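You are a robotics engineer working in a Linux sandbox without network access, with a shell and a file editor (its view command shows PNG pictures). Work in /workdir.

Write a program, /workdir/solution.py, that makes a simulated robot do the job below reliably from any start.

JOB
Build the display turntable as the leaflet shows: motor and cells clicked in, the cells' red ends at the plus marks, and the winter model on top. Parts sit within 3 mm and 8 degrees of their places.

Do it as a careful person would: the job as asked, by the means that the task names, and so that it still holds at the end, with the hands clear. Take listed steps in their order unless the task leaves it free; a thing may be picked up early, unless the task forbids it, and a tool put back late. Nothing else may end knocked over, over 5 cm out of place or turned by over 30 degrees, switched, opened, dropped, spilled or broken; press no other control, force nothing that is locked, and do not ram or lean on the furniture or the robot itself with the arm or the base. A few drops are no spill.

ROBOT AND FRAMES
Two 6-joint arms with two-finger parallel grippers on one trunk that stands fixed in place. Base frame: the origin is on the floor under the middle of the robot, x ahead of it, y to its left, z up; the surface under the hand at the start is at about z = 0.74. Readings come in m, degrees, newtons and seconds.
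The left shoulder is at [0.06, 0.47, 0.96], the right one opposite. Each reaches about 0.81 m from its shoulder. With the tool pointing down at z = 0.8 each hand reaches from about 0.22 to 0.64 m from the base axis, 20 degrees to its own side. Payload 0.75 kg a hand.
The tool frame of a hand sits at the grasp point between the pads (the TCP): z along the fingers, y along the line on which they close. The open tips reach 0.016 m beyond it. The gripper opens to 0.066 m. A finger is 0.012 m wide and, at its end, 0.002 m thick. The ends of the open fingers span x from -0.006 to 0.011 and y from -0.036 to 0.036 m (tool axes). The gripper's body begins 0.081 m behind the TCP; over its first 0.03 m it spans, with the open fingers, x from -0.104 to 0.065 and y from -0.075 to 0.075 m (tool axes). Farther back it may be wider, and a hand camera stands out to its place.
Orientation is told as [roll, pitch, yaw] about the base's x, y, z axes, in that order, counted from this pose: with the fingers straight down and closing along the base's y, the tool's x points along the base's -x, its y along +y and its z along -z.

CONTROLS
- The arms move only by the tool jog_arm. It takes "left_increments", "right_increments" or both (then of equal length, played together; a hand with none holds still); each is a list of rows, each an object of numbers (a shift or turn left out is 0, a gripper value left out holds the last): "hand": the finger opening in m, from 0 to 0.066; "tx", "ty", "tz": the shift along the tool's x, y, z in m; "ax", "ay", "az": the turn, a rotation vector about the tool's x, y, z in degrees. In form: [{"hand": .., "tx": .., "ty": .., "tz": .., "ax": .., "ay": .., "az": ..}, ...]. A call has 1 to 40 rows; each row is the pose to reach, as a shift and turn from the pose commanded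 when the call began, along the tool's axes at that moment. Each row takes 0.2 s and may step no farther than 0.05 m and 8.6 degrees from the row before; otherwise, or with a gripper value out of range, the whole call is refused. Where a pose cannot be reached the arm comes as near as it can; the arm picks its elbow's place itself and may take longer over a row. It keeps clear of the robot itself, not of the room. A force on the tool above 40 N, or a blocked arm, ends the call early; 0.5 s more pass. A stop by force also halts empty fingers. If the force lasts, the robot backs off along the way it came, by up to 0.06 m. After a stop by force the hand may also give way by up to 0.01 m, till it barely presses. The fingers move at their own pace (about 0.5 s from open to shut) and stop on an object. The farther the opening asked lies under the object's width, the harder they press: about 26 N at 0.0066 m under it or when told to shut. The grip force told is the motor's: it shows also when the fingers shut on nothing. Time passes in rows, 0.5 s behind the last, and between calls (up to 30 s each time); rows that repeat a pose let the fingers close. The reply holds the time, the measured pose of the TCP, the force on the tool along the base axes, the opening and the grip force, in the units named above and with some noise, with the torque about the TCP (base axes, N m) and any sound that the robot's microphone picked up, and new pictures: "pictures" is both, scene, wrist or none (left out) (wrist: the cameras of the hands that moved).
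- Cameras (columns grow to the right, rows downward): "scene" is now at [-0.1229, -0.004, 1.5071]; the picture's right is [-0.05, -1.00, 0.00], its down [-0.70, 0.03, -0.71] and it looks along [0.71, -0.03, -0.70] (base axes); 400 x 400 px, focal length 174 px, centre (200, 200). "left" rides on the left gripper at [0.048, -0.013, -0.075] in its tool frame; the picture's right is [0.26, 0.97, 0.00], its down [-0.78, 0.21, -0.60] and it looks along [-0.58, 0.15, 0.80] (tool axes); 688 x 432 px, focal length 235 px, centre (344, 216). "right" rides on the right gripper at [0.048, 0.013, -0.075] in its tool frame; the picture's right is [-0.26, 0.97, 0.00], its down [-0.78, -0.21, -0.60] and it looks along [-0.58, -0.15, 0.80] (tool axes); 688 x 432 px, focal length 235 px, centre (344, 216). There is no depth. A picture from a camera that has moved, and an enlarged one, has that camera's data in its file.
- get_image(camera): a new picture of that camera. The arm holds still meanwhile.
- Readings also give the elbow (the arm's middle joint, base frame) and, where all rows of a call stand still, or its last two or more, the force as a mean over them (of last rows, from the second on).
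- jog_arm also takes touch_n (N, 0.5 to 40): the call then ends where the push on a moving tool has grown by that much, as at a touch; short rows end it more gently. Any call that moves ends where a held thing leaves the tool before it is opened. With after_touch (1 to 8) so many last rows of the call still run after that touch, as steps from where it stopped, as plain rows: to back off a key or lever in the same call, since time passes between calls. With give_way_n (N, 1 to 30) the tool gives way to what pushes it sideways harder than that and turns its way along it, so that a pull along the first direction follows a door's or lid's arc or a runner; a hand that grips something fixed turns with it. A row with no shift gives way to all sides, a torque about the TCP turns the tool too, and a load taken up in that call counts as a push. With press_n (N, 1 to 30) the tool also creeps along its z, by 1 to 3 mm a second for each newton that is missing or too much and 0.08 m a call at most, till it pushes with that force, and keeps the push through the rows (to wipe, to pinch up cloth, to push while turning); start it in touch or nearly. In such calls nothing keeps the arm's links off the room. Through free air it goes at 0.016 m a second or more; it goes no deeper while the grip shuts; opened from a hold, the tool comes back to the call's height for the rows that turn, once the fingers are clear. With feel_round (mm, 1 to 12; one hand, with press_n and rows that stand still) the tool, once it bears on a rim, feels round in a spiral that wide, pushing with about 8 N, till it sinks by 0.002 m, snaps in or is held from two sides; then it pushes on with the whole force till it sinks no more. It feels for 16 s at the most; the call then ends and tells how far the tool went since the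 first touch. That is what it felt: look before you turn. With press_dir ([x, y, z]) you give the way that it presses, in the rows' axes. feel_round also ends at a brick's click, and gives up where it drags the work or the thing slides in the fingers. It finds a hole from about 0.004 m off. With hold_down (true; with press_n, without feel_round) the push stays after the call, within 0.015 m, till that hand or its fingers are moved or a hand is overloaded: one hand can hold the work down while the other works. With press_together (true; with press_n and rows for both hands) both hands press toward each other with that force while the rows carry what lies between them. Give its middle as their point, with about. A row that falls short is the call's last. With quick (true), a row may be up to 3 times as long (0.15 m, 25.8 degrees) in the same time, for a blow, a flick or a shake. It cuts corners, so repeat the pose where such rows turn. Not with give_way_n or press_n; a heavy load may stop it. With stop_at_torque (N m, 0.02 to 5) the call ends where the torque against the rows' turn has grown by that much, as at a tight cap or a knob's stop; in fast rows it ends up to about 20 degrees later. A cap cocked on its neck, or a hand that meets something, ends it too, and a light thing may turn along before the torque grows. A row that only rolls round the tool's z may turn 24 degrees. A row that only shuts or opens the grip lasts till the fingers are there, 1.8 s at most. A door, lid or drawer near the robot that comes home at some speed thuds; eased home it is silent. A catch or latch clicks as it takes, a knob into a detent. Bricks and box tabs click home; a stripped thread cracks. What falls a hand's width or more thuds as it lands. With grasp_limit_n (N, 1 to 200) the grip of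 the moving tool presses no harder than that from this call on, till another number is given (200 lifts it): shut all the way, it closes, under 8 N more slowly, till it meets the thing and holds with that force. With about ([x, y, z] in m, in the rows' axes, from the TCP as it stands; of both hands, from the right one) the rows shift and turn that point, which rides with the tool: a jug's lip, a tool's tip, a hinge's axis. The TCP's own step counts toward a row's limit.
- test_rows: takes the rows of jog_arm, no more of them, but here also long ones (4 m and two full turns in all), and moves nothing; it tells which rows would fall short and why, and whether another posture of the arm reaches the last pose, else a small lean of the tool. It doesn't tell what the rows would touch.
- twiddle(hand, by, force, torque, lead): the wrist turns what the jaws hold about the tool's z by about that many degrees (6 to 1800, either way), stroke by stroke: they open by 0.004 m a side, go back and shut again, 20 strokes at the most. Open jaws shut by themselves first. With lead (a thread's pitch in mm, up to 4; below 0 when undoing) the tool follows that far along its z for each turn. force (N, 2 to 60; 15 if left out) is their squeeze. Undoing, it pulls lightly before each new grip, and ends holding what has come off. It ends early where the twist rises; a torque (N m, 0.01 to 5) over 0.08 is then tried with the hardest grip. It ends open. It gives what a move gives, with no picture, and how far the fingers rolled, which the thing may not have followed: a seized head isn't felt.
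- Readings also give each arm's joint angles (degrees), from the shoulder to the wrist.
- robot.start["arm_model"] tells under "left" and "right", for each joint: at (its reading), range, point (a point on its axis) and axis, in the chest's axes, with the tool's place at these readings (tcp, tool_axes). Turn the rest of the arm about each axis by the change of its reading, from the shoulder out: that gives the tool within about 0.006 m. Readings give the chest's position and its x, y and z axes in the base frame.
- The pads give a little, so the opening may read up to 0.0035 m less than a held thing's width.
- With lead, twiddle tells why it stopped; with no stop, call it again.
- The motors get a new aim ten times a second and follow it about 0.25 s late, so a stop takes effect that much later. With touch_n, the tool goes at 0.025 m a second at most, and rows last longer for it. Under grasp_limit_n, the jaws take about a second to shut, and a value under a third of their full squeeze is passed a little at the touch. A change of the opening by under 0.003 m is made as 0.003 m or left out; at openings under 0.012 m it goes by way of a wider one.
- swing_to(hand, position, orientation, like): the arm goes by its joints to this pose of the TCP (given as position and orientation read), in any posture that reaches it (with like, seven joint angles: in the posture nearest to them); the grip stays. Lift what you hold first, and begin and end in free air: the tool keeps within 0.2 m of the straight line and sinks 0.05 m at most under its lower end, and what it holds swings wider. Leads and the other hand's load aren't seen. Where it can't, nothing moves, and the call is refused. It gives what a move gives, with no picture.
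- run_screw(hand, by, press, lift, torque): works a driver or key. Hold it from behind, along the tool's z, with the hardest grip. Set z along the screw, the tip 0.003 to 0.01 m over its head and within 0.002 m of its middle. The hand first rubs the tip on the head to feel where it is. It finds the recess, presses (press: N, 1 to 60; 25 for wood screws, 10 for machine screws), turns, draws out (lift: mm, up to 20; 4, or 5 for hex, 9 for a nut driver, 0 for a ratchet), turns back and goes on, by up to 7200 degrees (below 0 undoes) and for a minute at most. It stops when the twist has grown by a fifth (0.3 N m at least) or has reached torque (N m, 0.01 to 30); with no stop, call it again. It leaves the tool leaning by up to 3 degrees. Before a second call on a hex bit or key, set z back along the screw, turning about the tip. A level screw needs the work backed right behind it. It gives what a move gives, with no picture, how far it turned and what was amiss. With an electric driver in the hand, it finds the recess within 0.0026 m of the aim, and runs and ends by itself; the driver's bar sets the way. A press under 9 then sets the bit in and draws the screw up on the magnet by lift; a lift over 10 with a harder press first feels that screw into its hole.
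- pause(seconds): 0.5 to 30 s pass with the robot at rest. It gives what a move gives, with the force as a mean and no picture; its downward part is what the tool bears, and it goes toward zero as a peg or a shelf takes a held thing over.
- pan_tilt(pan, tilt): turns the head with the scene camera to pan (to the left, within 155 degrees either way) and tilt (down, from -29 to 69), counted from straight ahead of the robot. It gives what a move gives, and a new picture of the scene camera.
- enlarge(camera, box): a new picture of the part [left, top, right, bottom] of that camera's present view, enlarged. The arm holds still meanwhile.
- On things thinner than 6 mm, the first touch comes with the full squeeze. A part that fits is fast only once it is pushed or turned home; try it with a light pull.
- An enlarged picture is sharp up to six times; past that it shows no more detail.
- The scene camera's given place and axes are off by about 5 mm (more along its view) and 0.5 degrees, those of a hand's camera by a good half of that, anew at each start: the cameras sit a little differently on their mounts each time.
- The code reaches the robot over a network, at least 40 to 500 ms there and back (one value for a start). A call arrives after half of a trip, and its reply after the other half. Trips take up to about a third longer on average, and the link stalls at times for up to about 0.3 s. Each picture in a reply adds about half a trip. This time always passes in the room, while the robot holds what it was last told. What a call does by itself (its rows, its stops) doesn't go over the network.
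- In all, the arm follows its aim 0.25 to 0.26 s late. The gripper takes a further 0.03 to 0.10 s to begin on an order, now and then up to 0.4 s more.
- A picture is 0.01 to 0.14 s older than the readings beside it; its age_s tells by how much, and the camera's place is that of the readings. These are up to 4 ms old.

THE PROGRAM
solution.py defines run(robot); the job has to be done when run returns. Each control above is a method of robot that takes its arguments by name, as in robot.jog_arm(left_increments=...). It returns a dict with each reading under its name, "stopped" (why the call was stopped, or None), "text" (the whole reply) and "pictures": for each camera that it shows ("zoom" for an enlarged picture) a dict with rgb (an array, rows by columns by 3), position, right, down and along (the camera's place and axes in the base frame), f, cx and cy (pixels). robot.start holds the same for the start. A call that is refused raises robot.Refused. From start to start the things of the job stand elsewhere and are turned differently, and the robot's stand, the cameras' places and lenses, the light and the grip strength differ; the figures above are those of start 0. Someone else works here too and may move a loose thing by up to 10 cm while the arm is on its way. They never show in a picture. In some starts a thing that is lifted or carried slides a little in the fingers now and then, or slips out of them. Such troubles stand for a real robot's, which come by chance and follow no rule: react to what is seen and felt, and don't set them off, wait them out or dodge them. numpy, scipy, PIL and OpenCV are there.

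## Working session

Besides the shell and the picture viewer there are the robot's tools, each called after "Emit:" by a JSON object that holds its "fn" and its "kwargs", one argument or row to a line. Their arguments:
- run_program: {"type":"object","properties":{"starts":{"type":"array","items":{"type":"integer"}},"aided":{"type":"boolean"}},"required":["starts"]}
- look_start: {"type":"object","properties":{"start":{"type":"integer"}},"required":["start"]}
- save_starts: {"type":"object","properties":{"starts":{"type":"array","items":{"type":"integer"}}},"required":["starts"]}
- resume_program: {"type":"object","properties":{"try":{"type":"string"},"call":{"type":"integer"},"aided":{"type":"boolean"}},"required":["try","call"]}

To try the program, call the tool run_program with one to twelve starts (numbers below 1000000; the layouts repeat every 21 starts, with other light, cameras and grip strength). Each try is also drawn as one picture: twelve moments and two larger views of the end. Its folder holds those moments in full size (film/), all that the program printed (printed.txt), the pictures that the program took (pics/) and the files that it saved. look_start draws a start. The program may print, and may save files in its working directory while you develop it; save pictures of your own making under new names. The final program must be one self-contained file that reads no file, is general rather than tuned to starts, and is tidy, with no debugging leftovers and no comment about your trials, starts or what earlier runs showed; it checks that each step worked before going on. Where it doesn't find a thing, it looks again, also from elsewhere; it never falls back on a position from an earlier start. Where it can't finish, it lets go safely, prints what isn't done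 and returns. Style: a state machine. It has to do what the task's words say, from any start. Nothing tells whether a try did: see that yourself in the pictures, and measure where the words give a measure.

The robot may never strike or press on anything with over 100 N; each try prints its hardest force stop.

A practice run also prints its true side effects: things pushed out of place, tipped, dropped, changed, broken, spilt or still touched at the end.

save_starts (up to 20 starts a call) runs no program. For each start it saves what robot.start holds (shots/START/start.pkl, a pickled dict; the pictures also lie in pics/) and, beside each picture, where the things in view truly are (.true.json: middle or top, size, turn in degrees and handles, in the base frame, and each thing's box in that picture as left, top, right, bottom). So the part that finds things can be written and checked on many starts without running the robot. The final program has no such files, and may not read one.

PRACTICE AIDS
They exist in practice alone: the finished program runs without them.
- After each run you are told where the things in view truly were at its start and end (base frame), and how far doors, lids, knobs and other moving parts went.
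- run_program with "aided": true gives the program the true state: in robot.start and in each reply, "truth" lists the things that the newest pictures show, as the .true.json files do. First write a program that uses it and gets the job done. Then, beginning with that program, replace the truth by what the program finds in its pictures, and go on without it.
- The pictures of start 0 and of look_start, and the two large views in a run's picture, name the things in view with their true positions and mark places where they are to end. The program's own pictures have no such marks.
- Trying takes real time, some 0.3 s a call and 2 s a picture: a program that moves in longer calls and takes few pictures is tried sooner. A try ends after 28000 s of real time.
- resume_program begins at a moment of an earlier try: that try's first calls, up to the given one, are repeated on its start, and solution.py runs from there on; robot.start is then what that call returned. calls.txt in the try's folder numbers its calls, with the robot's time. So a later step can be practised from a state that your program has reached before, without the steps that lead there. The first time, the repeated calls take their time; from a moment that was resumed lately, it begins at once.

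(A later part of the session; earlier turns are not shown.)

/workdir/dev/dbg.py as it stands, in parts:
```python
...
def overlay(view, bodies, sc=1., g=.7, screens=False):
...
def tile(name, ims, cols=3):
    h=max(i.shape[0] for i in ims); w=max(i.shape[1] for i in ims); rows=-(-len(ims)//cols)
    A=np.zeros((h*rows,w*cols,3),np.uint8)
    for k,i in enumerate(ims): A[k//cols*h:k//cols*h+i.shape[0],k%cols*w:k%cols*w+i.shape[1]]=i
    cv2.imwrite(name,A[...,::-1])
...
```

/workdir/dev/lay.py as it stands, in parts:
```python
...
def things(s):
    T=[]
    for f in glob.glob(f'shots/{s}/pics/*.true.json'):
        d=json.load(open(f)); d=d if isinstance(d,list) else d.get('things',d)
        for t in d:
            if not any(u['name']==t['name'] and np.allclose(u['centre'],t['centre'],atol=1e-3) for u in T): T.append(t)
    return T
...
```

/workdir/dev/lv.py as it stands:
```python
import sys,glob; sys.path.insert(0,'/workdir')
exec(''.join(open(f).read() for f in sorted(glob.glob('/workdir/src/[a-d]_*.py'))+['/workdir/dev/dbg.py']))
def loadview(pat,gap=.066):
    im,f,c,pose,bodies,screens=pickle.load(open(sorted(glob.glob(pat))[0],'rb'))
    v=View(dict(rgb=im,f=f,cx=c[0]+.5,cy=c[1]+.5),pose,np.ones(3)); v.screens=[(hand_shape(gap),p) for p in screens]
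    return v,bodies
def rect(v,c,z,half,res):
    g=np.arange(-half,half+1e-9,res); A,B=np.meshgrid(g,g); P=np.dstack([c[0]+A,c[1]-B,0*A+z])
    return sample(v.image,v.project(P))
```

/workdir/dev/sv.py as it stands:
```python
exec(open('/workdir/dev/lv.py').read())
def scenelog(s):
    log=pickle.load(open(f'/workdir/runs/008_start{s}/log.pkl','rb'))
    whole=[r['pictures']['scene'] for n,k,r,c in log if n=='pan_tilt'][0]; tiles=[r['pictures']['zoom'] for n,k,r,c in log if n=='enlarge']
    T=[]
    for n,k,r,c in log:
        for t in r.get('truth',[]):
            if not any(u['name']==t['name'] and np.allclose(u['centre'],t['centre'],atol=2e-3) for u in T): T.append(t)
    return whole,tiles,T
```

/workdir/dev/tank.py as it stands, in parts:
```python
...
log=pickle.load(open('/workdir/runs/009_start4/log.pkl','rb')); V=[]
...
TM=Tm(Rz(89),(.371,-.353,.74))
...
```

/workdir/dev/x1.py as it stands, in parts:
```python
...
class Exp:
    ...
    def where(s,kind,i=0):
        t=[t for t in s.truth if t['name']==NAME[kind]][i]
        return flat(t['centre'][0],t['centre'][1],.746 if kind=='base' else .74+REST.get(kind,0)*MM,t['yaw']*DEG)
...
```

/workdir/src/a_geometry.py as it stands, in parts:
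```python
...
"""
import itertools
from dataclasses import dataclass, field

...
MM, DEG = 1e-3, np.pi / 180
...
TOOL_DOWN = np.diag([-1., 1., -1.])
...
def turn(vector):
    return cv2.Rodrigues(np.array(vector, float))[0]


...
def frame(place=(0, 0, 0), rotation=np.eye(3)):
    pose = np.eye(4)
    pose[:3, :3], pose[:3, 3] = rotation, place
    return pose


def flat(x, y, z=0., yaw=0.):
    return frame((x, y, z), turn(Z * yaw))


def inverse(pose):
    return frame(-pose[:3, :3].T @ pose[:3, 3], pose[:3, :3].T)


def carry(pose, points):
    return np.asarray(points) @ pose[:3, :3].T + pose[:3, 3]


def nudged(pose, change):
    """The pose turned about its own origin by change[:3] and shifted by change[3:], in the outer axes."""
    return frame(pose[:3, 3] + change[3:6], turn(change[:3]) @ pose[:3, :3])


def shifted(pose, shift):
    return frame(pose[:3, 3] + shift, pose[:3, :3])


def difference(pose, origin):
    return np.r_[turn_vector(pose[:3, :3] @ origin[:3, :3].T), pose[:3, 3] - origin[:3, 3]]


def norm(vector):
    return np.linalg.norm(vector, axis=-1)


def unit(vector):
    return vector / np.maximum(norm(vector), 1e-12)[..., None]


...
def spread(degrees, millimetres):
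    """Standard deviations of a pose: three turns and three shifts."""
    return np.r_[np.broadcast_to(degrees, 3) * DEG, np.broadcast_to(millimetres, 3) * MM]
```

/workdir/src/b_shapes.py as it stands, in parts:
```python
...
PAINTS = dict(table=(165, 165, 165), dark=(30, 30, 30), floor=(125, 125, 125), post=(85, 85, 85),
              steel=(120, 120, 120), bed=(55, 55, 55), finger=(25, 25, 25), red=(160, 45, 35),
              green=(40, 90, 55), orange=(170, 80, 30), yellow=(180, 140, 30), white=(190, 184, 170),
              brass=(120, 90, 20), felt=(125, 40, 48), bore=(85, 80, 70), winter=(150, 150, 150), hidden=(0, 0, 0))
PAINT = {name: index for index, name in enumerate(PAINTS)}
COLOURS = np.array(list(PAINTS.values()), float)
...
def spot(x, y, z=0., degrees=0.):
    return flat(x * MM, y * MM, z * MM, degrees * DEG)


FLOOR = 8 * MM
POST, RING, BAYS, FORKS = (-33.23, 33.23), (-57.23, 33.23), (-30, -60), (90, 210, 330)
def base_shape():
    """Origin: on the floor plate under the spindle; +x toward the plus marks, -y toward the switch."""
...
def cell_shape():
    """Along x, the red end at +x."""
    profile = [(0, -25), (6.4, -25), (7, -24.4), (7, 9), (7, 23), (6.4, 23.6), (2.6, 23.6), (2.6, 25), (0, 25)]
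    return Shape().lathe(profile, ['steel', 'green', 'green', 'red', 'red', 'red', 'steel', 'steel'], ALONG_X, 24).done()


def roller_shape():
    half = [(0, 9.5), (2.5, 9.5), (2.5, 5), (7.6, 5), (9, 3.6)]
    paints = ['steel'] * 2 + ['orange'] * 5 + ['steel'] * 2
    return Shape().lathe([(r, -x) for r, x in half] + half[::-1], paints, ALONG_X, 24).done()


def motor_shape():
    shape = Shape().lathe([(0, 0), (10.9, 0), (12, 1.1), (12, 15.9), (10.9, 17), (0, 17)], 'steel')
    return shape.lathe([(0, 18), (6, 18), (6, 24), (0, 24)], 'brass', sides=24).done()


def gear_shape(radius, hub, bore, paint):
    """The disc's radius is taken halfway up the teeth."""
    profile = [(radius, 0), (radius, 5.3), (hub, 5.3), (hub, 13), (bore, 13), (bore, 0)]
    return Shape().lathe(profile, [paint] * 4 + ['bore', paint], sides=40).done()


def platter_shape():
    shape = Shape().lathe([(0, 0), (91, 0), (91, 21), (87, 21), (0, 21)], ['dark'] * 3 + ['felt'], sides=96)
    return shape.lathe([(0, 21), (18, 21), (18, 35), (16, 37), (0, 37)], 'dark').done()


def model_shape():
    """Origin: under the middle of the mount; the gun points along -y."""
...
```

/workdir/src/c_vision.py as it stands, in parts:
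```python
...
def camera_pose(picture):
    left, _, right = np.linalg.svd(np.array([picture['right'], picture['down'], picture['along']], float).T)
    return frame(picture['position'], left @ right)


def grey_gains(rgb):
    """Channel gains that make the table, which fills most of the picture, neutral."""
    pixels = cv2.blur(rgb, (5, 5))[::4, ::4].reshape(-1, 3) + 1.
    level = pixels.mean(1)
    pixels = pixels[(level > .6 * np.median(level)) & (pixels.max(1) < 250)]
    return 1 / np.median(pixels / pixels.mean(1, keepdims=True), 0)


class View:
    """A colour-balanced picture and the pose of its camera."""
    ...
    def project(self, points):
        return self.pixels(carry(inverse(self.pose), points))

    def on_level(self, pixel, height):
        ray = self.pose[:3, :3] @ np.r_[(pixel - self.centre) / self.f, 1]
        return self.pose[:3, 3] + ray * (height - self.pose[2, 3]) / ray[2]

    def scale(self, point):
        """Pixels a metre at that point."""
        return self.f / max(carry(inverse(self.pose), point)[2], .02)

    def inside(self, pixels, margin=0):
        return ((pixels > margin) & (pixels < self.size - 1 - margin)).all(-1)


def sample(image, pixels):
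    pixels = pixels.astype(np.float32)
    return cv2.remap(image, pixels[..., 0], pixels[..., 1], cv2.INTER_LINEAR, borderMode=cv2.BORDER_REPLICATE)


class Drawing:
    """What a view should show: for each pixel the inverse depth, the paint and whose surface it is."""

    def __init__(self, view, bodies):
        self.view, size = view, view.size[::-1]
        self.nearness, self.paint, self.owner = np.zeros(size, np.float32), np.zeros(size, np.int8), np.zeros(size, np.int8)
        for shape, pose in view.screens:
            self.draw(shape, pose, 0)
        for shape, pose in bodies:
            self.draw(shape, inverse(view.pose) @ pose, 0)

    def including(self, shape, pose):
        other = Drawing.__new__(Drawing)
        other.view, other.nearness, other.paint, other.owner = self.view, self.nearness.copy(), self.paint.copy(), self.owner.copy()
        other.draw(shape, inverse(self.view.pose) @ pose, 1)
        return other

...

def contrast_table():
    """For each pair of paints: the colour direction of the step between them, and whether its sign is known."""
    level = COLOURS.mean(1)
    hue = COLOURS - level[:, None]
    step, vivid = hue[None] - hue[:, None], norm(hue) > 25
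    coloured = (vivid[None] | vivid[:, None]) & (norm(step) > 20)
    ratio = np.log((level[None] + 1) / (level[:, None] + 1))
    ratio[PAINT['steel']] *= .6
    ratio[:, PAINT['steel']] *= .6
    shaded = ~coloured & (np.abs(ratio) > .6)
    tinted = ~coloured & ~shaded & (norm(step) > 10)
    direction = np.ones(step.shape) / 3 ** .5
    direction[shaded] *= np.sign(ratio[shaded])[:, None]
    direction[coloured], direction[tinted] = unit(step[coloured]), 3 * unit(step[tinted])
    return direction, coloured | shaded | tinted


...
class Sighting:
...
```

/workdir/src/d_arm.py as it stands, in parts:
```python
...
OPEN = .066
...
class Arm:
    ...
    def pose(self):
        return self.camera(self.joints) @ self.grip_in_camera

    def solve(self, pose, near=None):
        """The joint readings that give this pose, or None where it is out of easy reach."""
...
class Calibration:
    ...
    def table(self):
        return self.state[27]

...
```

View /tmp/m.png

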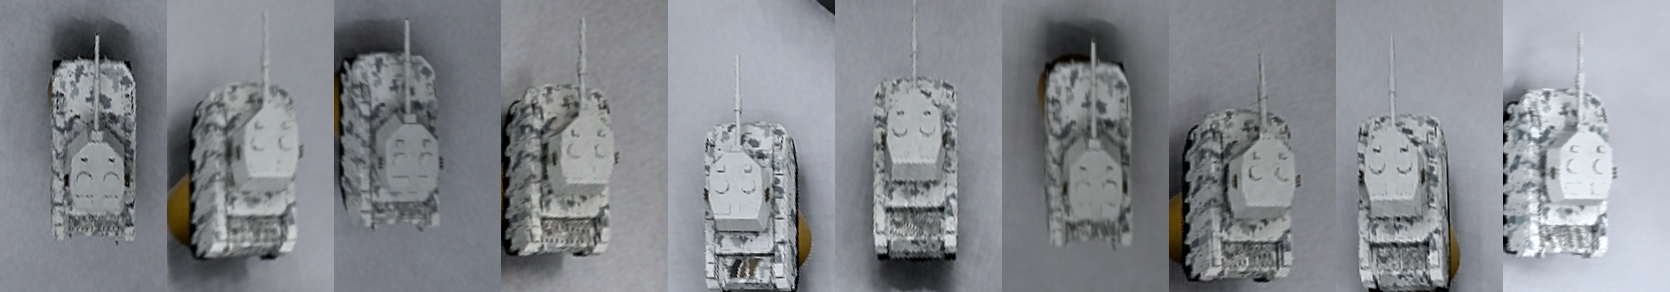

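```bash
cd /workdir; cat > dev/mktpl.py <<'E'
import sys; sys.path.insert(0,'/workdir/dev')
import tank, lay
exec(open('/workdir/dev/sv.py').read())
M=tank.TM@flat(.0008,.0167); S=model_shape()
def heights(shape,x,y):
    v=View(dict(rgb=np.zeros((400,400,3),np.uint8),f=2e5,cx=200.5,cy=200.5),frame((0,0,100.),np.diag([1.,-1,-1])),np.ones(3))
    n=Drawing(v,[(shape,np.eye(4))]).nearness; u=np.round(v.project(np.dstack([x,y,0*x]))).astype(int); n=n[u[...,1],u[...,0]]
    return np.where(n>0,100-1/np.maximum(n.astype(float),1e-9),np.nan)
x,y=np.meshgrid(np.arange(-24,24.1,.5)*MM,np.arange(-48,48.1,.5)*MM,indexing='ij'); z=heights(S,x,y)
z=np.where((np.abs(x)<1.9*MM)&(y<-22*MM),47*MM,z); ok=np.isfinite(z); z=np.nan_to_num(z,nan=.033)
I=[]
for p in tank.V[:6]:
    v=View(p,p['T'],np.ones(3)); w=carry(M,np.dstack([x,y,z])); u=v.project(w); g=sample(v.image,u).mean(2)
    n=sample(Drawing(v,[(S,M)]).nearness,u); vis=n*(carry(inverse(v.pose),w)[...,2]-.003)<1
    d=unit(v.pose[:3,3]-M[:3,3]); print(d, g[ok].mean()); I.append((g/g[ok].mean(),vis*d[2]**4))
A=sum(g*w for g,w in I)/(sum(w for g,w in I)+1e-6)
B=cv2.GaussianBlur(A.astype(np.float32),(0,0),1.6)[::4,::4]; lo,hi=np.percentile(B[ok[::4,::4]],[1,99]); D=np.clip(np.round((B-lo)/(hi-lo)*9),0,9).astype(int)
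print(lo,hi)
open('/tmp/tpl.txt','w').write('\n'.join(''.join(str(d) if o else '.' for d,o in zip(r,k)) for r,k in zip(D,ok[::4,::4])))
ims=[np.dstack([np.clip(g*150,0,255).astype(np.uint8)]*3) for g in [g for g,w in I]+[A,cv2.resize(D/9*1.5,A.shape[::-1],interpolation=cv2.INTER_NEAREST)]]
tile('/tmp/m.png',[cv2.resize(i,None,fx=2,fy=2) for i in ims],4)
for s in range(20):
    T=lay.things(s); t=[t for t in T if 'winter' in t['name']][0]; M=flat(*t['centre'][:2],.74,t['yaw']*DEG)@flat(0,.017); d=M[:2,3]-lay.R
    print(s,'%.3f %.0f'%(norm(d),np.degrees(np.arccos(abs(unit(d)@M[:2,1])))),end='; ')
E
python3 dev/mktpl.py; echo; head -3 /tmp/tpl.txt
```

```text
[ 0.02 -0.02  1.  ] 137.9463
[ 0.04 -0.05  1.  ] 123.96121
[-0.49 -0.2   0.85] 148.0862
[-0.03 -0.5   0.87] 156.94502
[-0.27  0.38  0.89] 122.629
[ 0.35 -0.02  0.94] 130.49103
0.4865154266357422 1.2760646700859073
0 0.416 32; 1 0.519 79; 2 0.336 7; 3 0.559 85; 4 0.317 23; 5 0.507 33; 6 0.583 22; 7 0.506 89; 8 0.517 17; 9 0.370 61; 10 0.338 45; 11 0.462 54; 12 0.488 26; 13 0.500 90; 14 0.663 67; 15 0.528 86; 16 0.390 46; 17 0.560 74; 18 0.492 57; 19 0.476 82; 
....620112567643546554323444334566666545566655544
.546641133467752445555322344444677778758788868877
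.655454333346651124233210111332455677758678869999
```

View /tmp/m.png

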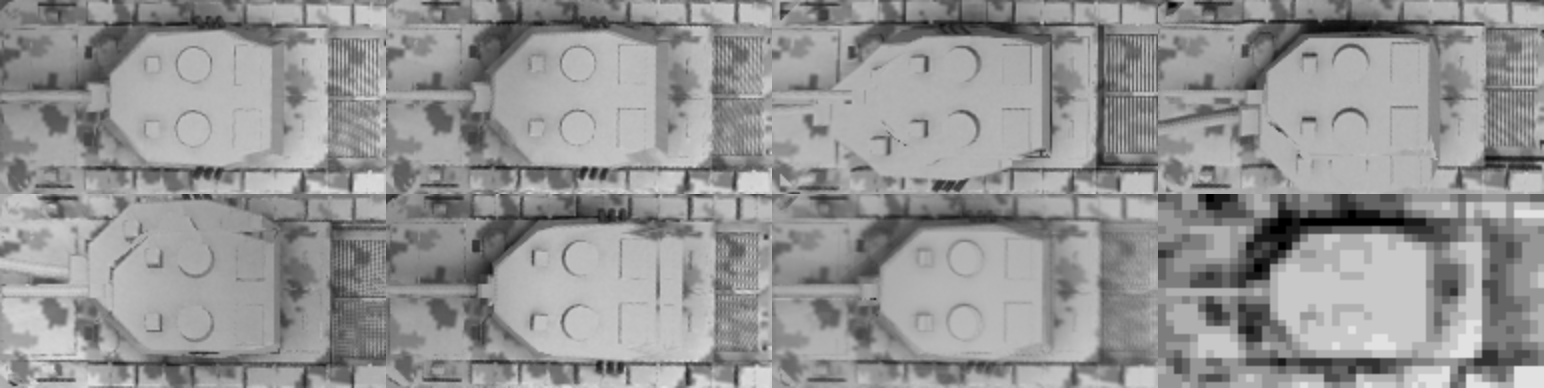

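```bash
cd /workdir; python3 - <<'E'
import sys; sys.path.insert(0,'dev')
import lay
for s in range(20):
    for t in lay.things(s):
        if (t['foot_top_z'][0]>.7415 or t['tilt']>2) and t['centre'][1]<.55 and t['centre'][2]<.8: print(s,t['name'],t['centre'],t['tilt'],t['foot_top_z'])
print(set(t['name'] for s in range(20) for t in lay.things(s)))
E
python3 - <<'E'
import re
p='/workdir/src/c_vision.py'; s=open(p).read()
s=s.replace('''    def inside(self, pixels, margin=0):
        return ((pixels > margin) & (pixels < self.size - 1 - margin)).all(-1)
''','''    def inside(self, pixels, margin=0):
        return ((pixels > margin) & (pixels < self.size - 1 - margin)).all(-1)

    def around(self, point, radius):
        """The part of the picture near a point."""
        half = radius * self.scale(point)
        low = np.clip(self.project(point) - half, 0, self.size - 9).astype(int)
        high = np.clip(self.project(point) + half, low + 9, self.size).astype(int)
        part = copy.copy(self)
        part.image, part.centre, part.size, part.blurs = self.image[low[1]:high[1], low[0]:high[0]], self.centre - low, high - low, {}
        return part


def overhead(eye, level, corner, size):
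    """An empty view straight down from the eye; on the level a pixel is a millimetre, and the first lies at the corner."""
    picture = dict(rgb=np.zeros(size[::-1] + (3,)), f=(eye[2] - level) / MM,
                   cx=(eye[0] - corner[0]) / MM + .5, cy=(corner[1] - eye[1]) / MM + .5)
    return View(picture, frame(eye, turn(X * np.pi)), np.ones(3))
''')
s=s.replace('''def contrast_table():''','''def heights(bodies, level, corner, size):
    """The top of the bodies over the level, on the grid of an overhead view; also that view."""
    view = overhead(np.r_[corner + np.array(size) * (MM / 2, -MM / 2), level + 200], level, corner, size)
    return np.maximum(200 - 1 / np.maximum(Drawing(view, bodies).nearness, 1 / 200), 0), view


def contrast_table():''')
s=s.replace('''        other = Drawing.__new__(Drawing)
        other.view, other.nearness, other.paint, other.owner = self.view, self.nearness.copy(), self.paint.copy(), self.owner.copy()
''','''        other = copy.copy(self)
        other.nearness, other.paint, other.owner = self.nearness.copy(), self.paint.copy(), self.owner.copy()
''')
open(p,'w').write(s)
p='/workdir/src/a_geometry.py'; s=open(p).read()
s=s.replace("import itertools\n","import copy\nimport itertools\n"); open(p,'w').write(s)
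tpl=open('/tmp/tpl.txt').read()
open('/workdir/src/c_vision2.py','w').write('''

# The winter model seen from above, dark (0) to light (9), in 2 mm squares; the gun points to the left.
MODEL_LOOK = """
'''+tpl+'''
"""


class Camouflage:
    """Finds the winter model, whose outline hardly shows against the table, by its markings."""

    def __init__(self, shape):
        digits = np.array([list(row) for row in MODEL_LOOK.split()])
        grey = np.where(digits == '.', '5', digits).astype(np.float32)
        x, y = np.meshgrid(np.arange(-24, 25, 2) * MM, np.arange(-48, 49, 2) * MM, indexing='ij')
        tops, above = heights([(shape, np.eye(4))], 0., np.array([-.03, .06]), (60, 120))
        z = sample(tops, above.project(np.dstack([x, y, 0 * x])))
        self.shape, known = shape, (digits != '.') & (z > .02)
        self.points = np.dstack([x, y, z])[known]
        self.patterns = {band: self.band(grey, band, 1 / (2 * MM))[known] for band in ((2.5, 12), (1, 5))}

    @staticmethod
    def band(grey, band, scale):
        fine, coarse = (cv2.GaussianBlur(grey, (0, 0), size * MM * scale) for size in band)
        return fine - coarse

    def matcher(self, backdrop, pose, band):
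        """A function that tells for poses near this one, each shifted in many ways, how well the markings agree."""
        view = backdrop.view
        image = self.band(np.log(view.image.mean(2) + 20), band, view.scale(pose[:3, 3] + Z * .04))
        hidden = (backdrop.paint == PAINT['hidden']).astype(np.float32)
        seen = carry(inverse(view.pose) @ pose, self.points)
        nearness = sample(backdrop.including(self.shape, pose).nearness, view.pixels(seen)[None])[0]
        some = nearness * (seen[:, 2] - 4 * MM) < 1 if band[0] < 2 else np.s_[::3]
        points, pattern = self.points[some], self.patterns[band][some]

        def agreement(pose, shifts=np.zeros((1, 3))):
            pixels = view.project(carry(pose, points) + shifts[:, None])
            values = sample(image, pixels) * view.inside(pixels) * (1 - sample(hidden, pixels))
            used = (values != 0).mean(1)
            return values @ pattern / np.sqrt(((values ** 2).sum(1) + 1e-2) * (pattern @ pattern) * np.maximum(used, .5))
        return agreement if len(points) > 100 else lambda pose, shifts=[0]: np.zeros(len(shifts))

    def search(self, backdrop, poses, radius):
        steps = np.arange(-radius, radius + MM, 3 * MM)
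        shifts = np.array([(x, y, 0) for x in steps for y in steps])
        agreement = self.matcher(backdrop, poses[0], (2.5, 12))
        scores = np.array([agreement(pose, shifts) for pose in poses])
        return [shifted(poses[index], shifts[scores[index].argmax()]) for index in np.argsort(-scores.max(1))[:4]]

    def fit(self, backdrop, pose, prior, deviation):
        agreement, step = self.matcher(backdrop, pose, (1, 5)), np.minimum(deviation, spread(2, 1.5))

        def cost(change):
            moved = nudged(pose, change * step)
            return .004 * ((difference(moved, prior) / deviation) ** 2).sum() - agreement(moved)[0]
        best = optimize.minimize(cost, np.zeros(6), method='Nelder-Mead',
                                 options=dict(initial_simplex=np.r_[np.zeros((1, 6)), np.eye(6)], xatol=.05, fatol=1e-3))
        pose = nudged(pose, best.x * step)
        return Sighting(pose, 1.3 * agreement(pose)[0], len(self.points))
''')
E
sed -i "s#\[a-d\]_\*.py#[a-z]_*.py#" dev/lv.py
cat > /tmp/t.py <<'E'
import sys; sys.path.insert(0,'/workdir/dev')
import tank,time
exec(open('/workdir/dev/sv.py').read())
C=Camouflage(model_shape())
def test(v,M,tag):
    t0=time.time(); v=v.around(M[:3,3]+Z*.03,.11); bd=Drawing(v,[]); c=C.search(bd,[flat(*M[:3,3],a*DEG) for a in range(0,360,10)],.03)
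    r=[C.fit(bd,p,p,spread([.2,.2,10],[10,10,.5])) for p in c]
    print(tag,' | '.join('%.2f %s'%(x.score,np.round(difference(x.pose,M)[2:5]*[57.3,1e3,1e3],1)) for x in r),'%.1fs'%(time.time()-t0))
for s in range(10):
    whole,tiles,T=scenelog(s); t=[t for t in T if 'winter' in t['name']][0]
    M=flat(*t['centre'][:2],.74,t['yaw']*DEG)@flat(0,.017)
    vs=[View(p,camera_pose(p),grey_gains(whole['rgb'])) for p in tiles]
    test(max(vs,key=lambda v:np.minimum(v.project(M[:3,3]),400-v.project(M[:3,3])).min()),M,s)
for p in tank.V[:6]: test(View(p,p['T'],np.ones(3)),tank.TM@flat(.0008,.0167),'hand')
E
python3 /tmp/t.py
```

```text
1 green cell [0.463, 0.222, 0.751] 15 [0.738, 0.763]
4 green cell [0.442, 0.292, 0.75] 8 [0.74, 0.761]
5 orange roller [0.473, 0.369, 0.749] 43 [0.736, 0.762]
6 green cell [0.54, 0.295, 0.752] 122 [0.737, 0.766]
7 green cell [0.442, 0.277, 0.747] 149 [0.737, 0.757]
16 green cell [0.556, 0.329, 0.747] 56 [0.737, 0.757]
18 green cell [0.587, 0.296, 0.751] 10 [0.74, 0.763]
{'roller rest', 'large gear', 'model tool chest', 'turntable platter', 'mounted winter model', 'orange roller', 'small gear', 'model fuel can', 'model gun', 'small motor', 'turntable base', 'armoured car chassis', 'turret shell', 'cell rest', 'model aerial', 'green cell', 'turntable leaflet'}
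0 0.83 [ 1.1 -2.9 -7.3] | 0.80 [ 1.4 -3.5 -6.5] | 0.37 [132.7  -3.   -3.9] | 0.34 [140.   -4.5  -4. ] 0.7s
1 0.98 [ 1.2  9.3 -7.2] | 0.44 [-58.  -23.9  29.8] | 0.40 [-69.9 -24.7  29.7] | 0.41 [-70.7 -24.7  29.1] 0.6s
2 0.81 [ 0.9 -8.8  6.8] | 0.84 [ 0.7 -8.8  6.4] | 0.80 [ 0.8 -9.   6.8] | 0.32 [ 79.  -12.    8.4] 0.7s
3 0.95 [ 2.2 -2.  -6.6] | 0.95 [ 2.  -1.1 -7. ] | 0.96 [ 2.2 -2.1 -6.6] | 0.40 [-65.  -36.2  26.9] 0.7s
4 0.85 [ -0.2 -15.4  -6.7] | 0.36 [ 15.1 -15.9  -7.1] | 0.84 [ -0.3 -15.3  -6.9] | 0.34 [-169.8  -13.6   -7.3] 0.6s
5 0.93 [ 0.9 11.9 -9.5] | 0.45 [-167.9   13.3  -11.2] | 0.45 [-168.2   13.6  -11.2] | 0.45 [-15.3  13.6  -9.2] 0.6s
6 0.81 [ 0.3  3.5 -6.5] | 0.81 [ 1.2  3.  -5.6] | 0.37 [42.4  2.3 -8.8] | 0.36 [43.   2.1 -7.9] 0.6s
7 0.98 [1.2 4.7 7.9] | 0.98 [1.5 4.2 8.4] | 0.98 [1.4 4.3 8.3] | 0.22 [-44.9 -25.8   7.5] 0.7s
8 0.89 [ -0.1  -9.9 -12.7] | 0.89 [ -0.2  -9.7 -12.9] | 0.43 [-168.3   -8.7  -13.9] | 0.44 [-168.9   -6.8  -13.8] 0.7s
9 0.92 [ 2.8 -4.5  3.4] | 0.93 [ 2.4 -4.2  3.1] | 0.93 [ 2.9 -5.2  4.3] | 0.27 [-48.  -22.4  31.5] 0.7s
hand 1.20 [-0.  -0.2  0.2] | 1.20 [-0.  -0.1  0.2] | 1.20 [-0.  -0.1  0.2] | 1.20 [-0.  -0.1  0.2] 0.8s
hand 1.20 [ 0.1  0.3 -0. ] | 1.20 [ 0.1  0.3 -0. ] | 1.20 [ 0.1  0.2 -0.1] | 1.20 [ 0.1  0.3 -0.1] 0.8s
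hand 0.99 [0.4 1.  0.4] | 0.97 [0.3 1.  0.3] | 0.38 [-15.6   2.9   1.7] | 0.26 [-29.8   1.8   2.2] 0.8s
hand 0.98 [0.6 0.1 0.4] | 0.97 [0.5 0.1 0.4] | 0.97 [0.6 0.1 0.5] | 0.31 [-13.6  -0.2   2.4] 0.9s
hand 1.04 [-0.1 -0.5  0. ] | 1.03 [-0.1 -0.5  0. ] | 1.04 [-0.  -0.5 -0. ] | 0.28 [107.1 -21.   10. ] 0.9s
hand 1.12 [ 0.1 -0.4  0. ] | 1.14 [-0.  -0.4  0.1] | 1.12 [ 0.1 -0.4  0.1] | 0.31 [32.7 -0.2 -1.7] 0.9s
```

```bash
cd /workdir; cat > src/e_parts.py <<'E'


# ---------------------------------------------------------------- parts

def turns(axis, degrees):
    return [frame(rotation=turn(axis * angle * DEG)) for angle in degrees]


def stance(height, tipped=0.):
    return frame(Z * height * MM, turn(Y * tipped * DEG))


@dataclass
class Hold:
    """Where the fingers take a part, in its own frame and in millimetres."""
    width: float
    height: float
    lowest: float
    spins: tuple = (0,)
    cost: float = 0.
    fits_seat: bool = True

    @property
    def opening(self):
        return min(OPEN, (self.width + 12) * MM)

    def poses(self, pitch, roll=0.):
        """The grip frames, as deep as the lowest corner of the open fingers allows."""
        corner = 5 * abs(np.sin(pitch)) + self.opening / MM / 2 * abs(np.sin(roll))
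        depth = min((self.height - self.lowest - corner) / np.cos(pitch) / np.cos(roll), 12)
        lean = frame(Z * self.height * MM, turn(Y * pitch) @ TOOL_DOWN) @ frame(Z * depth * MM)
        return [spin @ lean for spin in turns(Z, self.spins)] if depth > 1.8 else []


@dataclass(eq=False)
class Kind:
    """A sort of part.  Its axis is the one that it is round about; its first stance is the one it is taken in."""
    name: str
    shape: Shape
    cue: str
    count: int
    axis: np.ndarray
    stances: list
    holds: list
    entry: float = 0.
    blur: float = 0.
    creases: bool = False

    def __post_init__(self):
        self.radius = norm(self.shape.corners[:, :2]).max()
        self.middle = (self.shape.corners.max(0) + self.shape.corners.min(0)) / 2

    @property
    def twins(self):
        """Turns that leave the part as it is, as far as they matter to the hand."""
        return turns(Z, range(0, 360, 15)) if self.axis is Z else turns(X, (0, -8, 8, -16, 16))

    def lying(self, place, stances):
        """The poses that it may have at this place on the table."""
        return [flat(*place, yaw * DEG) @ each for each in stances
                for yaw in ((0,) if self.axis is not None and abs(each[2, :3] @ self.axis) > .99 else range(0, 360, 12))]

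    def search(self, backdrop, poses, radius):
        return [search(backdrop, self.shape, poses, radius, self.blur).pose]

    def fit(self, backdrop, pose, deviation, prior=None):
        return fit(backdrop, self.shape, pose, pose if prior is None else prior, deviation, self.blur, creases=self.creases)

    def locate(self, backdrop, poses, radius, height=1.):
        """The best sighting near the poses: as they lie, or raised and tilted if that is clearly better."""
        deviation = spread([.1, .1, .1 if len(poses) == 1 and self.axis is Z else 10], [10, 10, height / 20])
        level = max((self.fit(backdrop, pose, deviation) for pose in self.search(backdrop, poses, radius)), key=lambda s: s.score)
        free = self.fit(backdrop, level.pose, np.maximum(deviation, spread(8, 5 * height)))
        return free if free.score > level.score + .12 else level


class Model(Kind):
    twins = turns(Z, (0,))

    def __post_init__(self):
        super().__post_init__()
        self.markings = Camouflage(self.shape)

    def search(self, backdrop, poses, radius):
        return self.markings.search(backdrop, poses, radius)

    def fit(self, backdrop, pose, deviation, prior=None):
        return self.markings.fit(backdrop, pose, pose if prior is None else prior, deviation)


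ACROSS, LENGTHWISE = (0, 180), (90, 270)
BASE = Kind('base', base_shape(), 'dark', 1, None, [stance(FLOOR / MM)], [Hold(8, 42, 33)])
PLATTER = Kind('platter', platter_shape(), 'felt', 1, Z, [stance(0)], [Hold(36, 31, 24.5)], 24 * MM)
MODEL = Model('model', model_shape(), 'winter', 1, None, [stance(0)], [Hold(50, 33, 24, LENGTHWISE)], 18 * MM)
LARGE_GEAR = Kind('large gear', gear_shape(28.85, 9, 4.3, 'white'), 'white', 1, Z, [stance(0), stance(13, 180)],
                  [Hold(18, 11.5, 6.8)], 33 * MM, MM)
SMALL_GEAR = Kind('small gear', gear_shape(17.45, 7, 3.2, 'yellow'), 'yellow', 1, Z, [stance(0), stance(13, 180)],
                  [Hold(14, 11.5, 6.8)], 16 * MM, MM)
CELL = Kind('cell', cell_shape(), 'green', 2, X, [stance(7)],
            [Hold(14, 0, -5.2, ACROSS), Hold(50, 0, -5.2, LENGTHWISE, 2, False)], 13 * MM)
ROLLER = Kind('roller', roller_shape(), 'orange', 3, X, [stance(9), stance(9.3, 55)],
              [Hold(18, 0, -5.2, ACROSS), Hold(19, 0, -6, LENGTHWISE, 2, False)], 7 * MM, creases=True)
MOTOR = Kind('motor', motor_shape(), 'brass', 1, Z, [stance(0), stance(12, 90)], [Hold(24, 15, 10.5)], 8 * MM, .8 * MM, True)


@dataclass(eq=False)
class Step:
    """One part's place in the base's frame; a click is pressed home with the forces in turn."""
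    kind: Kind
    seat: np.ndarray
    forces: tuple = ()

    @property
    def seats(self):
        flips = turns(Z, ACROSS if self.kind is ROLLER else (0,))
        return [self.seat @ flip @ twin for flip in flips for twin in self.kind.twins]


CLICK = (8, 14, 22, 32, 45)
STEPS = [Step(CELL, spot(0, y, 8.6), CLICK) for y in BAYS] + [Step(MOTOR, spot(*RING, .5), CLICK)] + \
        [Step(LARGE_GEAR, spot(0, 0, 18)), Step(SMALL_GEAR, spot(*POST, 18))] + \
        [Step(ROLLER, spot(0, 0, 0, degrees) @ spot(72, 0, 27)) for degrees in FORKS] + \
        [Step(PLATTER, spot(0, 0, 27)), Step(MODEL, spot(0, 0, 48))]


@dataclass(eq=False)
class Thing:
    kind: Kind
    pose: np.ndarray
    score: float = 1.

    @property
    def body(self):
        return self.kind.shape, self.pose

    @property
    def middle(self):
        return carry(self.pose, self.kind.middle)
E
cat > src/f_survey.py <<'E'


# ---------------------------------------------------------------- the table

CORNER, EXTENT = np.array([.17, .60]), (690, 1240)


def disc(radius):
    return cv2.getStructuringElement(cv2.MORPH_ELLIPSE, (2 * int(radius) + 1,) * 2)


def mosaic(robot, table):
    """The table as the scene camera sees it, put together from enlargements and redrawn as from straight above."""
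    picture = robot.pan_tilt(pan=0, tilt=48)['pictures']['scene']
    gains = grey_gains(picture['rgb'])
    whole = View(picture, camera_pose(picture), gains)
    view = overhead(whole.pose[:3, 3], table, CORNER, EXTENT)
    columns, rows = np.meshgrid(*map(np.arange, EXTENT))
    points = np.dstack([CORNER[0] + columns * MM, CORNER[1] - rows * MM, np.full(rows.shape, table)])
    pixels = whole.project(points)
    coarse = sample(whole.image, pixels)
    total, weights = coarse * 1e-3, np.full(rows.shape, 1e-3)
    size, wanted = whole.size[0] * max(whole.f / 900, 1 / 6), pixels[::10, ::10].reshape(-1, 2)
    wanted = wanted[whole.inside(wanted, 1)]
    bands = int(np.ptp(wanted[:, 1]) / (size - 2)) + 1
    borders = np.linspace(wanted[:, 1].min(), wanted[:, 1].max(), bands + 1)
    for top, first, last in zip(np.linspace(borders[0], borders[-1] - size, bands), borders, borders[1:]):
        across = wanted[(wanted[:, 1] >= first) & (wanted[:, 1] <= last), 0]
        for left in np.linspace(across.min(), across.max() - size, int(np.ptp(across) / (size - 2)) + 1):
            corner = np.clip([left, top], 0, whole.size - size)
            picture = robot.enlarge(camera='scene', box=np.r_[corner, corner + size].tolist())['pictures']['zoom']
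            tile = View(picture, camera_pose(picture), gains)
            pixels = tile.project(points)
            weight, fine = np.clip(np.minimum(pixels, tile.size - 1 - pixels).min(2), 0, 15), sample(tile.image, pixels)
            total += fine * (weight[..., None] * np.median((coarse[weight > 0] + 1) / (fine[weight > 0] + 1), 0))
            weights += weight
    view.image = evened(total / weights[..., None])
    return view


def evened(image):
    """The picture with the table's own slow shading and tint taken out."""
    u, v = np.meshgrid(*(np.linspace(-1, 1, n) for n in image.shape[1::-1]))
    terms = np.dstack([u ** i * v ** j for i in range(3) for j in range(4)])
    some, logs = terms[::8, ::8], np.log(cv2.blur(image, (5, 5))[::8, ::8] + 1)
    ground = np.median(logs, (0, 1))
    for tolerance in (.4, .25, .15, .12):
        miss = logs - ground
        plain = (np.abs(miss.mean(2)) < tolerance) & (np.ptp(miss, axis=2) < tolerance / 4)
        factors = np.linalg.solve(some[plain].T @ some[plain] + np.eye(12), some[plain].T @ (logs[plain] - 5))
        ground = 5 + some @ factors
    return (image * PAINTS['table'] / np.exp(5 + terms @ factors)).astype(np.float32)


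class Survey:
    """Finds the things on the table, and the clutter between them, in a mosaic."""

    def __init__(self, view, table):
        self.view, self.table, self.things = view, table, []
        smooth = cv2.GaussianBlur(view.image, (0, 0), 1) + 4
        self.level = smooth.mean(2) / PAINTS['table'][0]
        self.tint = smooth / smooth.mean(2, keepdims=True) - 1
        self.grain = np.abs(cv2.GaussianBlur(np.log(self.level), (0, 0), 3) - np.log(self.level))
        self.open = np.ones(self.level.shape, bool)
        self.find(PLATTER)
        self.find(BASE)
        self.leaflet = self.find_leaflet()
        self.open &= self.leaflet == 0
        for kind in (MODEL, LARGE_GEAR, CELL, ROLLER, SMALL_GEAR, MOTOR):
            self.find(kind)

    def cue(self, kind):
        """How much the surroundings of each pixel look like this kind; also the height at which they do."""
        if kind is BASE:
            ring = np.pad(disc(80), 18) < disc(98)
            return cv2.filter2D((self.open & (self.level < .45)) * 1., -1, ring / ring.sum()), .012
        if kind is MODEL:
            alike, radius, height = np.clip(self.grain / .06, 0, 1) * (norm(self.tint) < .15) * (self.level > .4), 35, .04
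        else:
            tint = COLOURS[PAINT[kind.cue]] / COLOURS[PAINT[kind.cue]].mean() - 1
            along = self.tint @ tint / (tint @ tint)
            aside = norm(self.tint - along[..., None] * tint) / norm(tint)
            alike = np.clip(3 * along - 1.2, 0, 1) * np.clip(2 - 4 * aside / np.maximum(along, .1), 0, 1) * (along < 2.5)
            radius, height = {PLATTER: (80, .021), MOTOR: (5, .021), CELL: (9, .009)}.get(kind, (.8 * kind.radius / MM, .009))
        return cv2.filter2D(alike * self.open, -1, disc(radius) / disc(radius).sum()), height

    def find(self, kind):
        strength, height = self.cue(kind)
        radius = .012 + .15 * kind.radius + (.008 if kind is CELL else 0)
        found = []
        for _ in range(kind.count + 4):
            _, best, _, pixel = cv2.minMaxLoc(strength)
            if best < .15 or sum(thing.score > .85 for thing in found) >= kind.count:
                break
            cv2.circle(strength, pixel, int(min(kind.radius / MM + 5, 22 + .6 * kind.radius / MM)), 0, -1)
            place = self.view.on_level(np.array(pixel), self.table + height) - Z * height
            part = self.view.around(place + Z * height, kind.radius + radius + .035)
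            backdrop = Drawing(part, [thing.body for thing in self.things])
            sighting = kind.locate(backdrop, kind.lying(place, kind.stances[:1]), radius)
            if sighting.score < .8 and kind.stances[1:]:
                tumbled = kind.locate(backdrop, kind.lying(place, kind.stances[1:]), radius)
                sighting = tumbled if tumbled.score > sighting.score + .1 else sighting
            found.append(Thing(kind, sighting.pose, sighting.score))
        for thing in sorted(found, key=lambda thing: -thing.score):
            same = [other for other in self.things if other.kind is kind]
            if thing.score > .55 and len(same) < kind.count and all(norm(thing.middle - other.middle) > .012 for other in same):
                self.things.append(thing)
                covered = cv2.dilate((Drawing(self.view, [thing.body]).nearness > 0).astype(np.uint8), disc(1)) > 0
                self.open &= ~covered

    def foreground(self):
        """What is neither table nor one of the things."""
        odd = (norm(self.tint) > .045) | (self.grain > .07) | (self.level < .4)
        unexplained = cv2.erode(self.open.astype(np.uint8), disc(4))
        odd = cv2.morphologyEx(odd.astype(np.uint8) & unexplained, cv2.MORPH_CLOSE, disc(2))
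        return cv2.morphologyEx(ndimage.binary_fill_holes(odd).astype(np.uint8), cv2.MORPH_OPEN, disc(4))

    def find_leaflet(self):
        """Heights of what stands at the far side, taken as a card that leans back from its foot."""
        _, labels, stats, _ = cv2.connectedComponentsWithStats(self.foreground())
        wide = [label for label in np.unique(labels[:, -20:]) if label and
                stats[label, cv2.CC_STAT_AREA] > 5000 and stats[label, cv2.CC_STAT_LEFT] > EXTENT[0] / 2]
        behind = np.maximum.accumulate(cv2.dilate(np.isin(labels, wide).astype(np.uint8), disc(4)), axis=1)
        return np.minimum(np.cumsum(behind, axis=1) * 2 * MM, .3)

    def clutter(self):
        """Heights of everything but the things: the wooden rests are low, anything else may not be."""
        wooden = cv2.blur((self.tint[..., 0] - self.tint[..., 2] > .25) * 1., (25, 25)) > .2
        return np.maximum(self.leaflet, self.foreground() * np.where(wooden, .011, .03)).astype(np.float32)
E
cat >> dev/sv.py <<'E'
class FakeScene:
    """Replays logged tiles: serves any box from the best logged tile."""
    def __init__(s,whole,tiles): s.whole,s.tiles,s.n=whole,tiles,0
    def pan_tilt(s,**k): return dict(pictures=dict(scene=s.whole))
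    def enlarge(s,camera,box):
        s.n+=1; return dict(pictures=dict(zoom=s.tiles[min(s.n,len(s.tiles))-1]))
NAMES={'green cell':CELL,'orange roller':ROLLER,'small motor':MOTOR,'small gear':SMALL_GEAR,'large gear':LARGE_GEAR,'turntable platter':PLATTER,'turntable base':BASE,'mounted winter model':MODEL}
def drawsurvey(sv):
    im=overlay(sv.view,[t.body for t in sv.things],g=1); c=sv.clutter(); 
    for lo,col in ((.005,(0,0,255)),(.02,(255,0,255))):
        m=(c>lo).astype(np.uint8); im[(cv2.dilate(m,np.ones((3,3)))-m)>0]=col
    return np.ascontiguousarray(np.rot90(im))
E
cat > /tmp/t.py <<'E'
import time
exec(open('/workdir/dev/sv.py').read())
ims=[]
for s in map(int,sys.argv[1:]):
    whole,tiles,T=scenelog(s); t0=time.time(); f=FakeScene(whole,tiles); v=mosaic(f,.74); t1=time.time(); sv=Survey(v,.74); t2=time.time()
    T=[t for t in T if t['name'] in NAMES]; out=[]; E=[]
    for th in sv.things:
        d=min((th.middle[:2]-t['centre'][:2] for t in T if NAMES[t['name']] is th.kind),key=norm); E.append(d)
    m=np.median(E,0)
    print(s,f.n,len(T),len(sv.things),'%.1f %.1f'%(t1-t0,t2-t1),np.round(m*1e3),' '.join('%s %.2f/%.0f'%(th.kind.name[:3],th.score,norm(e-m)*1e3) for th,e in zip(sv.things,E)))
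    ims.append(cv2.resize(drawsurvey(sv),None,fx=.5,fy=.5,interpolation=cv2.INTER_AREA))
tile('/tmp/m.png',ims,3)
E
python3 /tmp/t.py 0 1 2 3 4 5 6 7 8
```

```text
0 8 11 10 1.3 5.7 [-4. -8.] pla 1.00/2 bas 0.96/1 lar 0.93/2 cel 0.98/0 cel 0.94/0 rol 0.95/5 rol 0.89/0 rol 0.87/5 sma 0.86/1 mot 0.75/1
1 8 11 10 1.2 7.6 [ 5. -2.] pla 1.00/2 bas 0.99/1 lar 0.96/1 cel 0.98/3 cel 0.80/1 rol 0.90/1 rol 0.90/0 rol 0.71/2 sma 1.00/1 mot 0.77/1
2 8 11 11 1.2 7.0 [-4. -1.] pla 1.00/5 bas 0.89/1 mod 0.58/195 lar 0.95/1 cel 0.91/2 cel 0.74/1 rol 0.88/2 rol 0.82/0 rol 0.82/2 sma 0.88/1 mot 0.79/0
3 8 11 10 1.2 7.2 [-2. -8.] pla 1.00/4 bas 0.98/5 lar 0.99/2 cel 0.98/3 cel 0.94/2 rol 0.89/6 rol 0.89/3 rol 0.88/8 sma 0.93/3 mot 0.59/1
4 8 11 10 1.1 6.8 [-18. -12.] pla 0.95/5 bas 0.88/2 lar 0.93/2 cel 0.92/0 cel 0.86/3 rol 0.88/3 rol 0.88/4 rol 0.83/4 sma 0.82/3 mot 0.73/1
5 8 11 10 1.0 5.8 [13. -3.] pla 1.00/4 bas 0.97/2 lar 0.95/3 cel 0.92/7 cel 0.86/2 rol 0.95/1 rol 0.93/4 rol 0.82/1 sma 0.84/4 mot 0.84/1
6 7 11 11 1.0 6.7 [ 8. -8.] pla 1.00/4 bas 0.99/2 mod 0.60/462 lar 1.00/0 cel 0.98/0 cel 0.88/5 rol 0.88/1 rol 0.86/2 rol 0.83/1 sma 0.95/1 mot 0.83/1
7 8 11 11 1.1 5.1 [ 3. 12.] pla 1.00/1 bas 0.99/3 mod 0.70/399 lar 0.99/5 cel 0.94/5 cel 0.87/4 rol 0.91/1 rol 0.89/1 rol 0.89/2 sma 0.82/1 mot 0.87/2
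8 8 11 10 1.1 5.9 [-6. -8.] pla 1.00/6 bas 0.99/3 lar 0.90/4 cel 0.98/3 cel 0.98/2 rol 0.96/2 rol 0.92/1 rol 0.83/1 sma 0.90/3 mot 0.77/2
```

View /tmp/m.png

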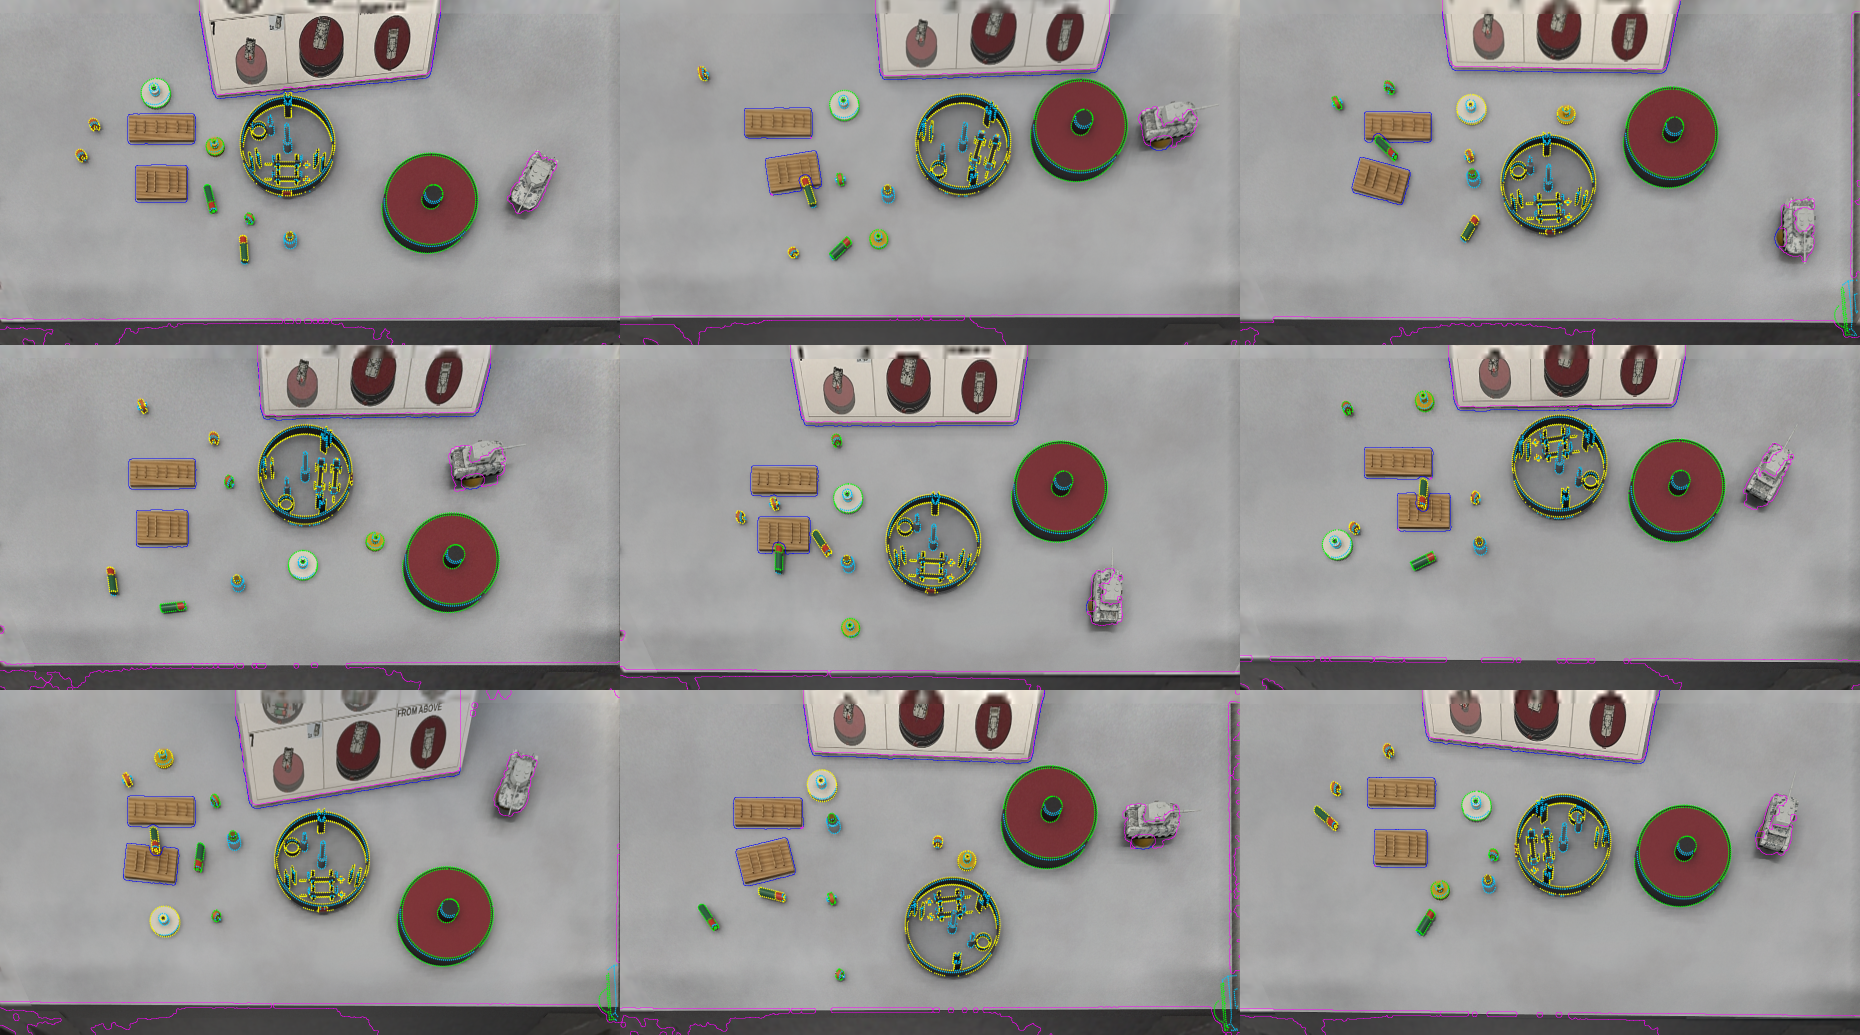

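```bash
cd /workdir; cat > /tmp/t2.py <<'E'
exec(open('/workdir/dev/sv.py').read())
for s in (0,2,4):
    whole,tiles,T=scenelog(s); v=mosaic(FakeScene(whole,tiles),.74)
    o=MODEL.locate
    def loc(bd,poses,r):
        x=o(bd,poses,r); print('   ',poses[0][:2,3]*1e3,'%.2f'%x.score,x.pose[:2,3]*1e3); return x
    MODEL.locate=loc; print([t['centre'] for t in T if 'winter' in t['name']]); sv=Survey(v,.74); del MODEL.locate
E
python3 /tmp/t2.py
```

```text
[[0.46, -0.432, 0.766]]
    [ 445.36 -432.07] 0.38 [ 423.5  -421.25]
    [629.18 272.88] 0.39 [622.11 273.95]
    [ 506.   -461.44] 0.42 [ 486.02 -456.45]
    [192.38 182.86] 0.33 [209.1  198.47]
    [193.32  35.05] 0.33 [209.98  10.2 ]
[[0.377, -0.504, 0.766]]
    [ 354.39 -491.76] 0.37 [ 350.87 -474.37]
    [598.85 129.81] 0.35 [591.84 128.33]
    [ 306.07 -605.46] 0.52 [ 308.43 -614.04]
    [ 227.43 -604.51] 0.58 [ 229.2  -613.81]
    [ 502.21 -605.46] 0.48 [ 526.13 -615.35]
[[0.371, -0.353, 0.766]]
    [ 311.76 -356.27] 0.35 [ 301.26 -343.47]
    [515.47 136.44] 0.36 [508.93 133.18]
    [ 379.03 -353.42] 0.28 [ 379.82 -335.11]
    [184.79 117.49] 0.32 [196.06  95.23]
    [186.68  50.22] 0.33 [196.02  70.85]
```

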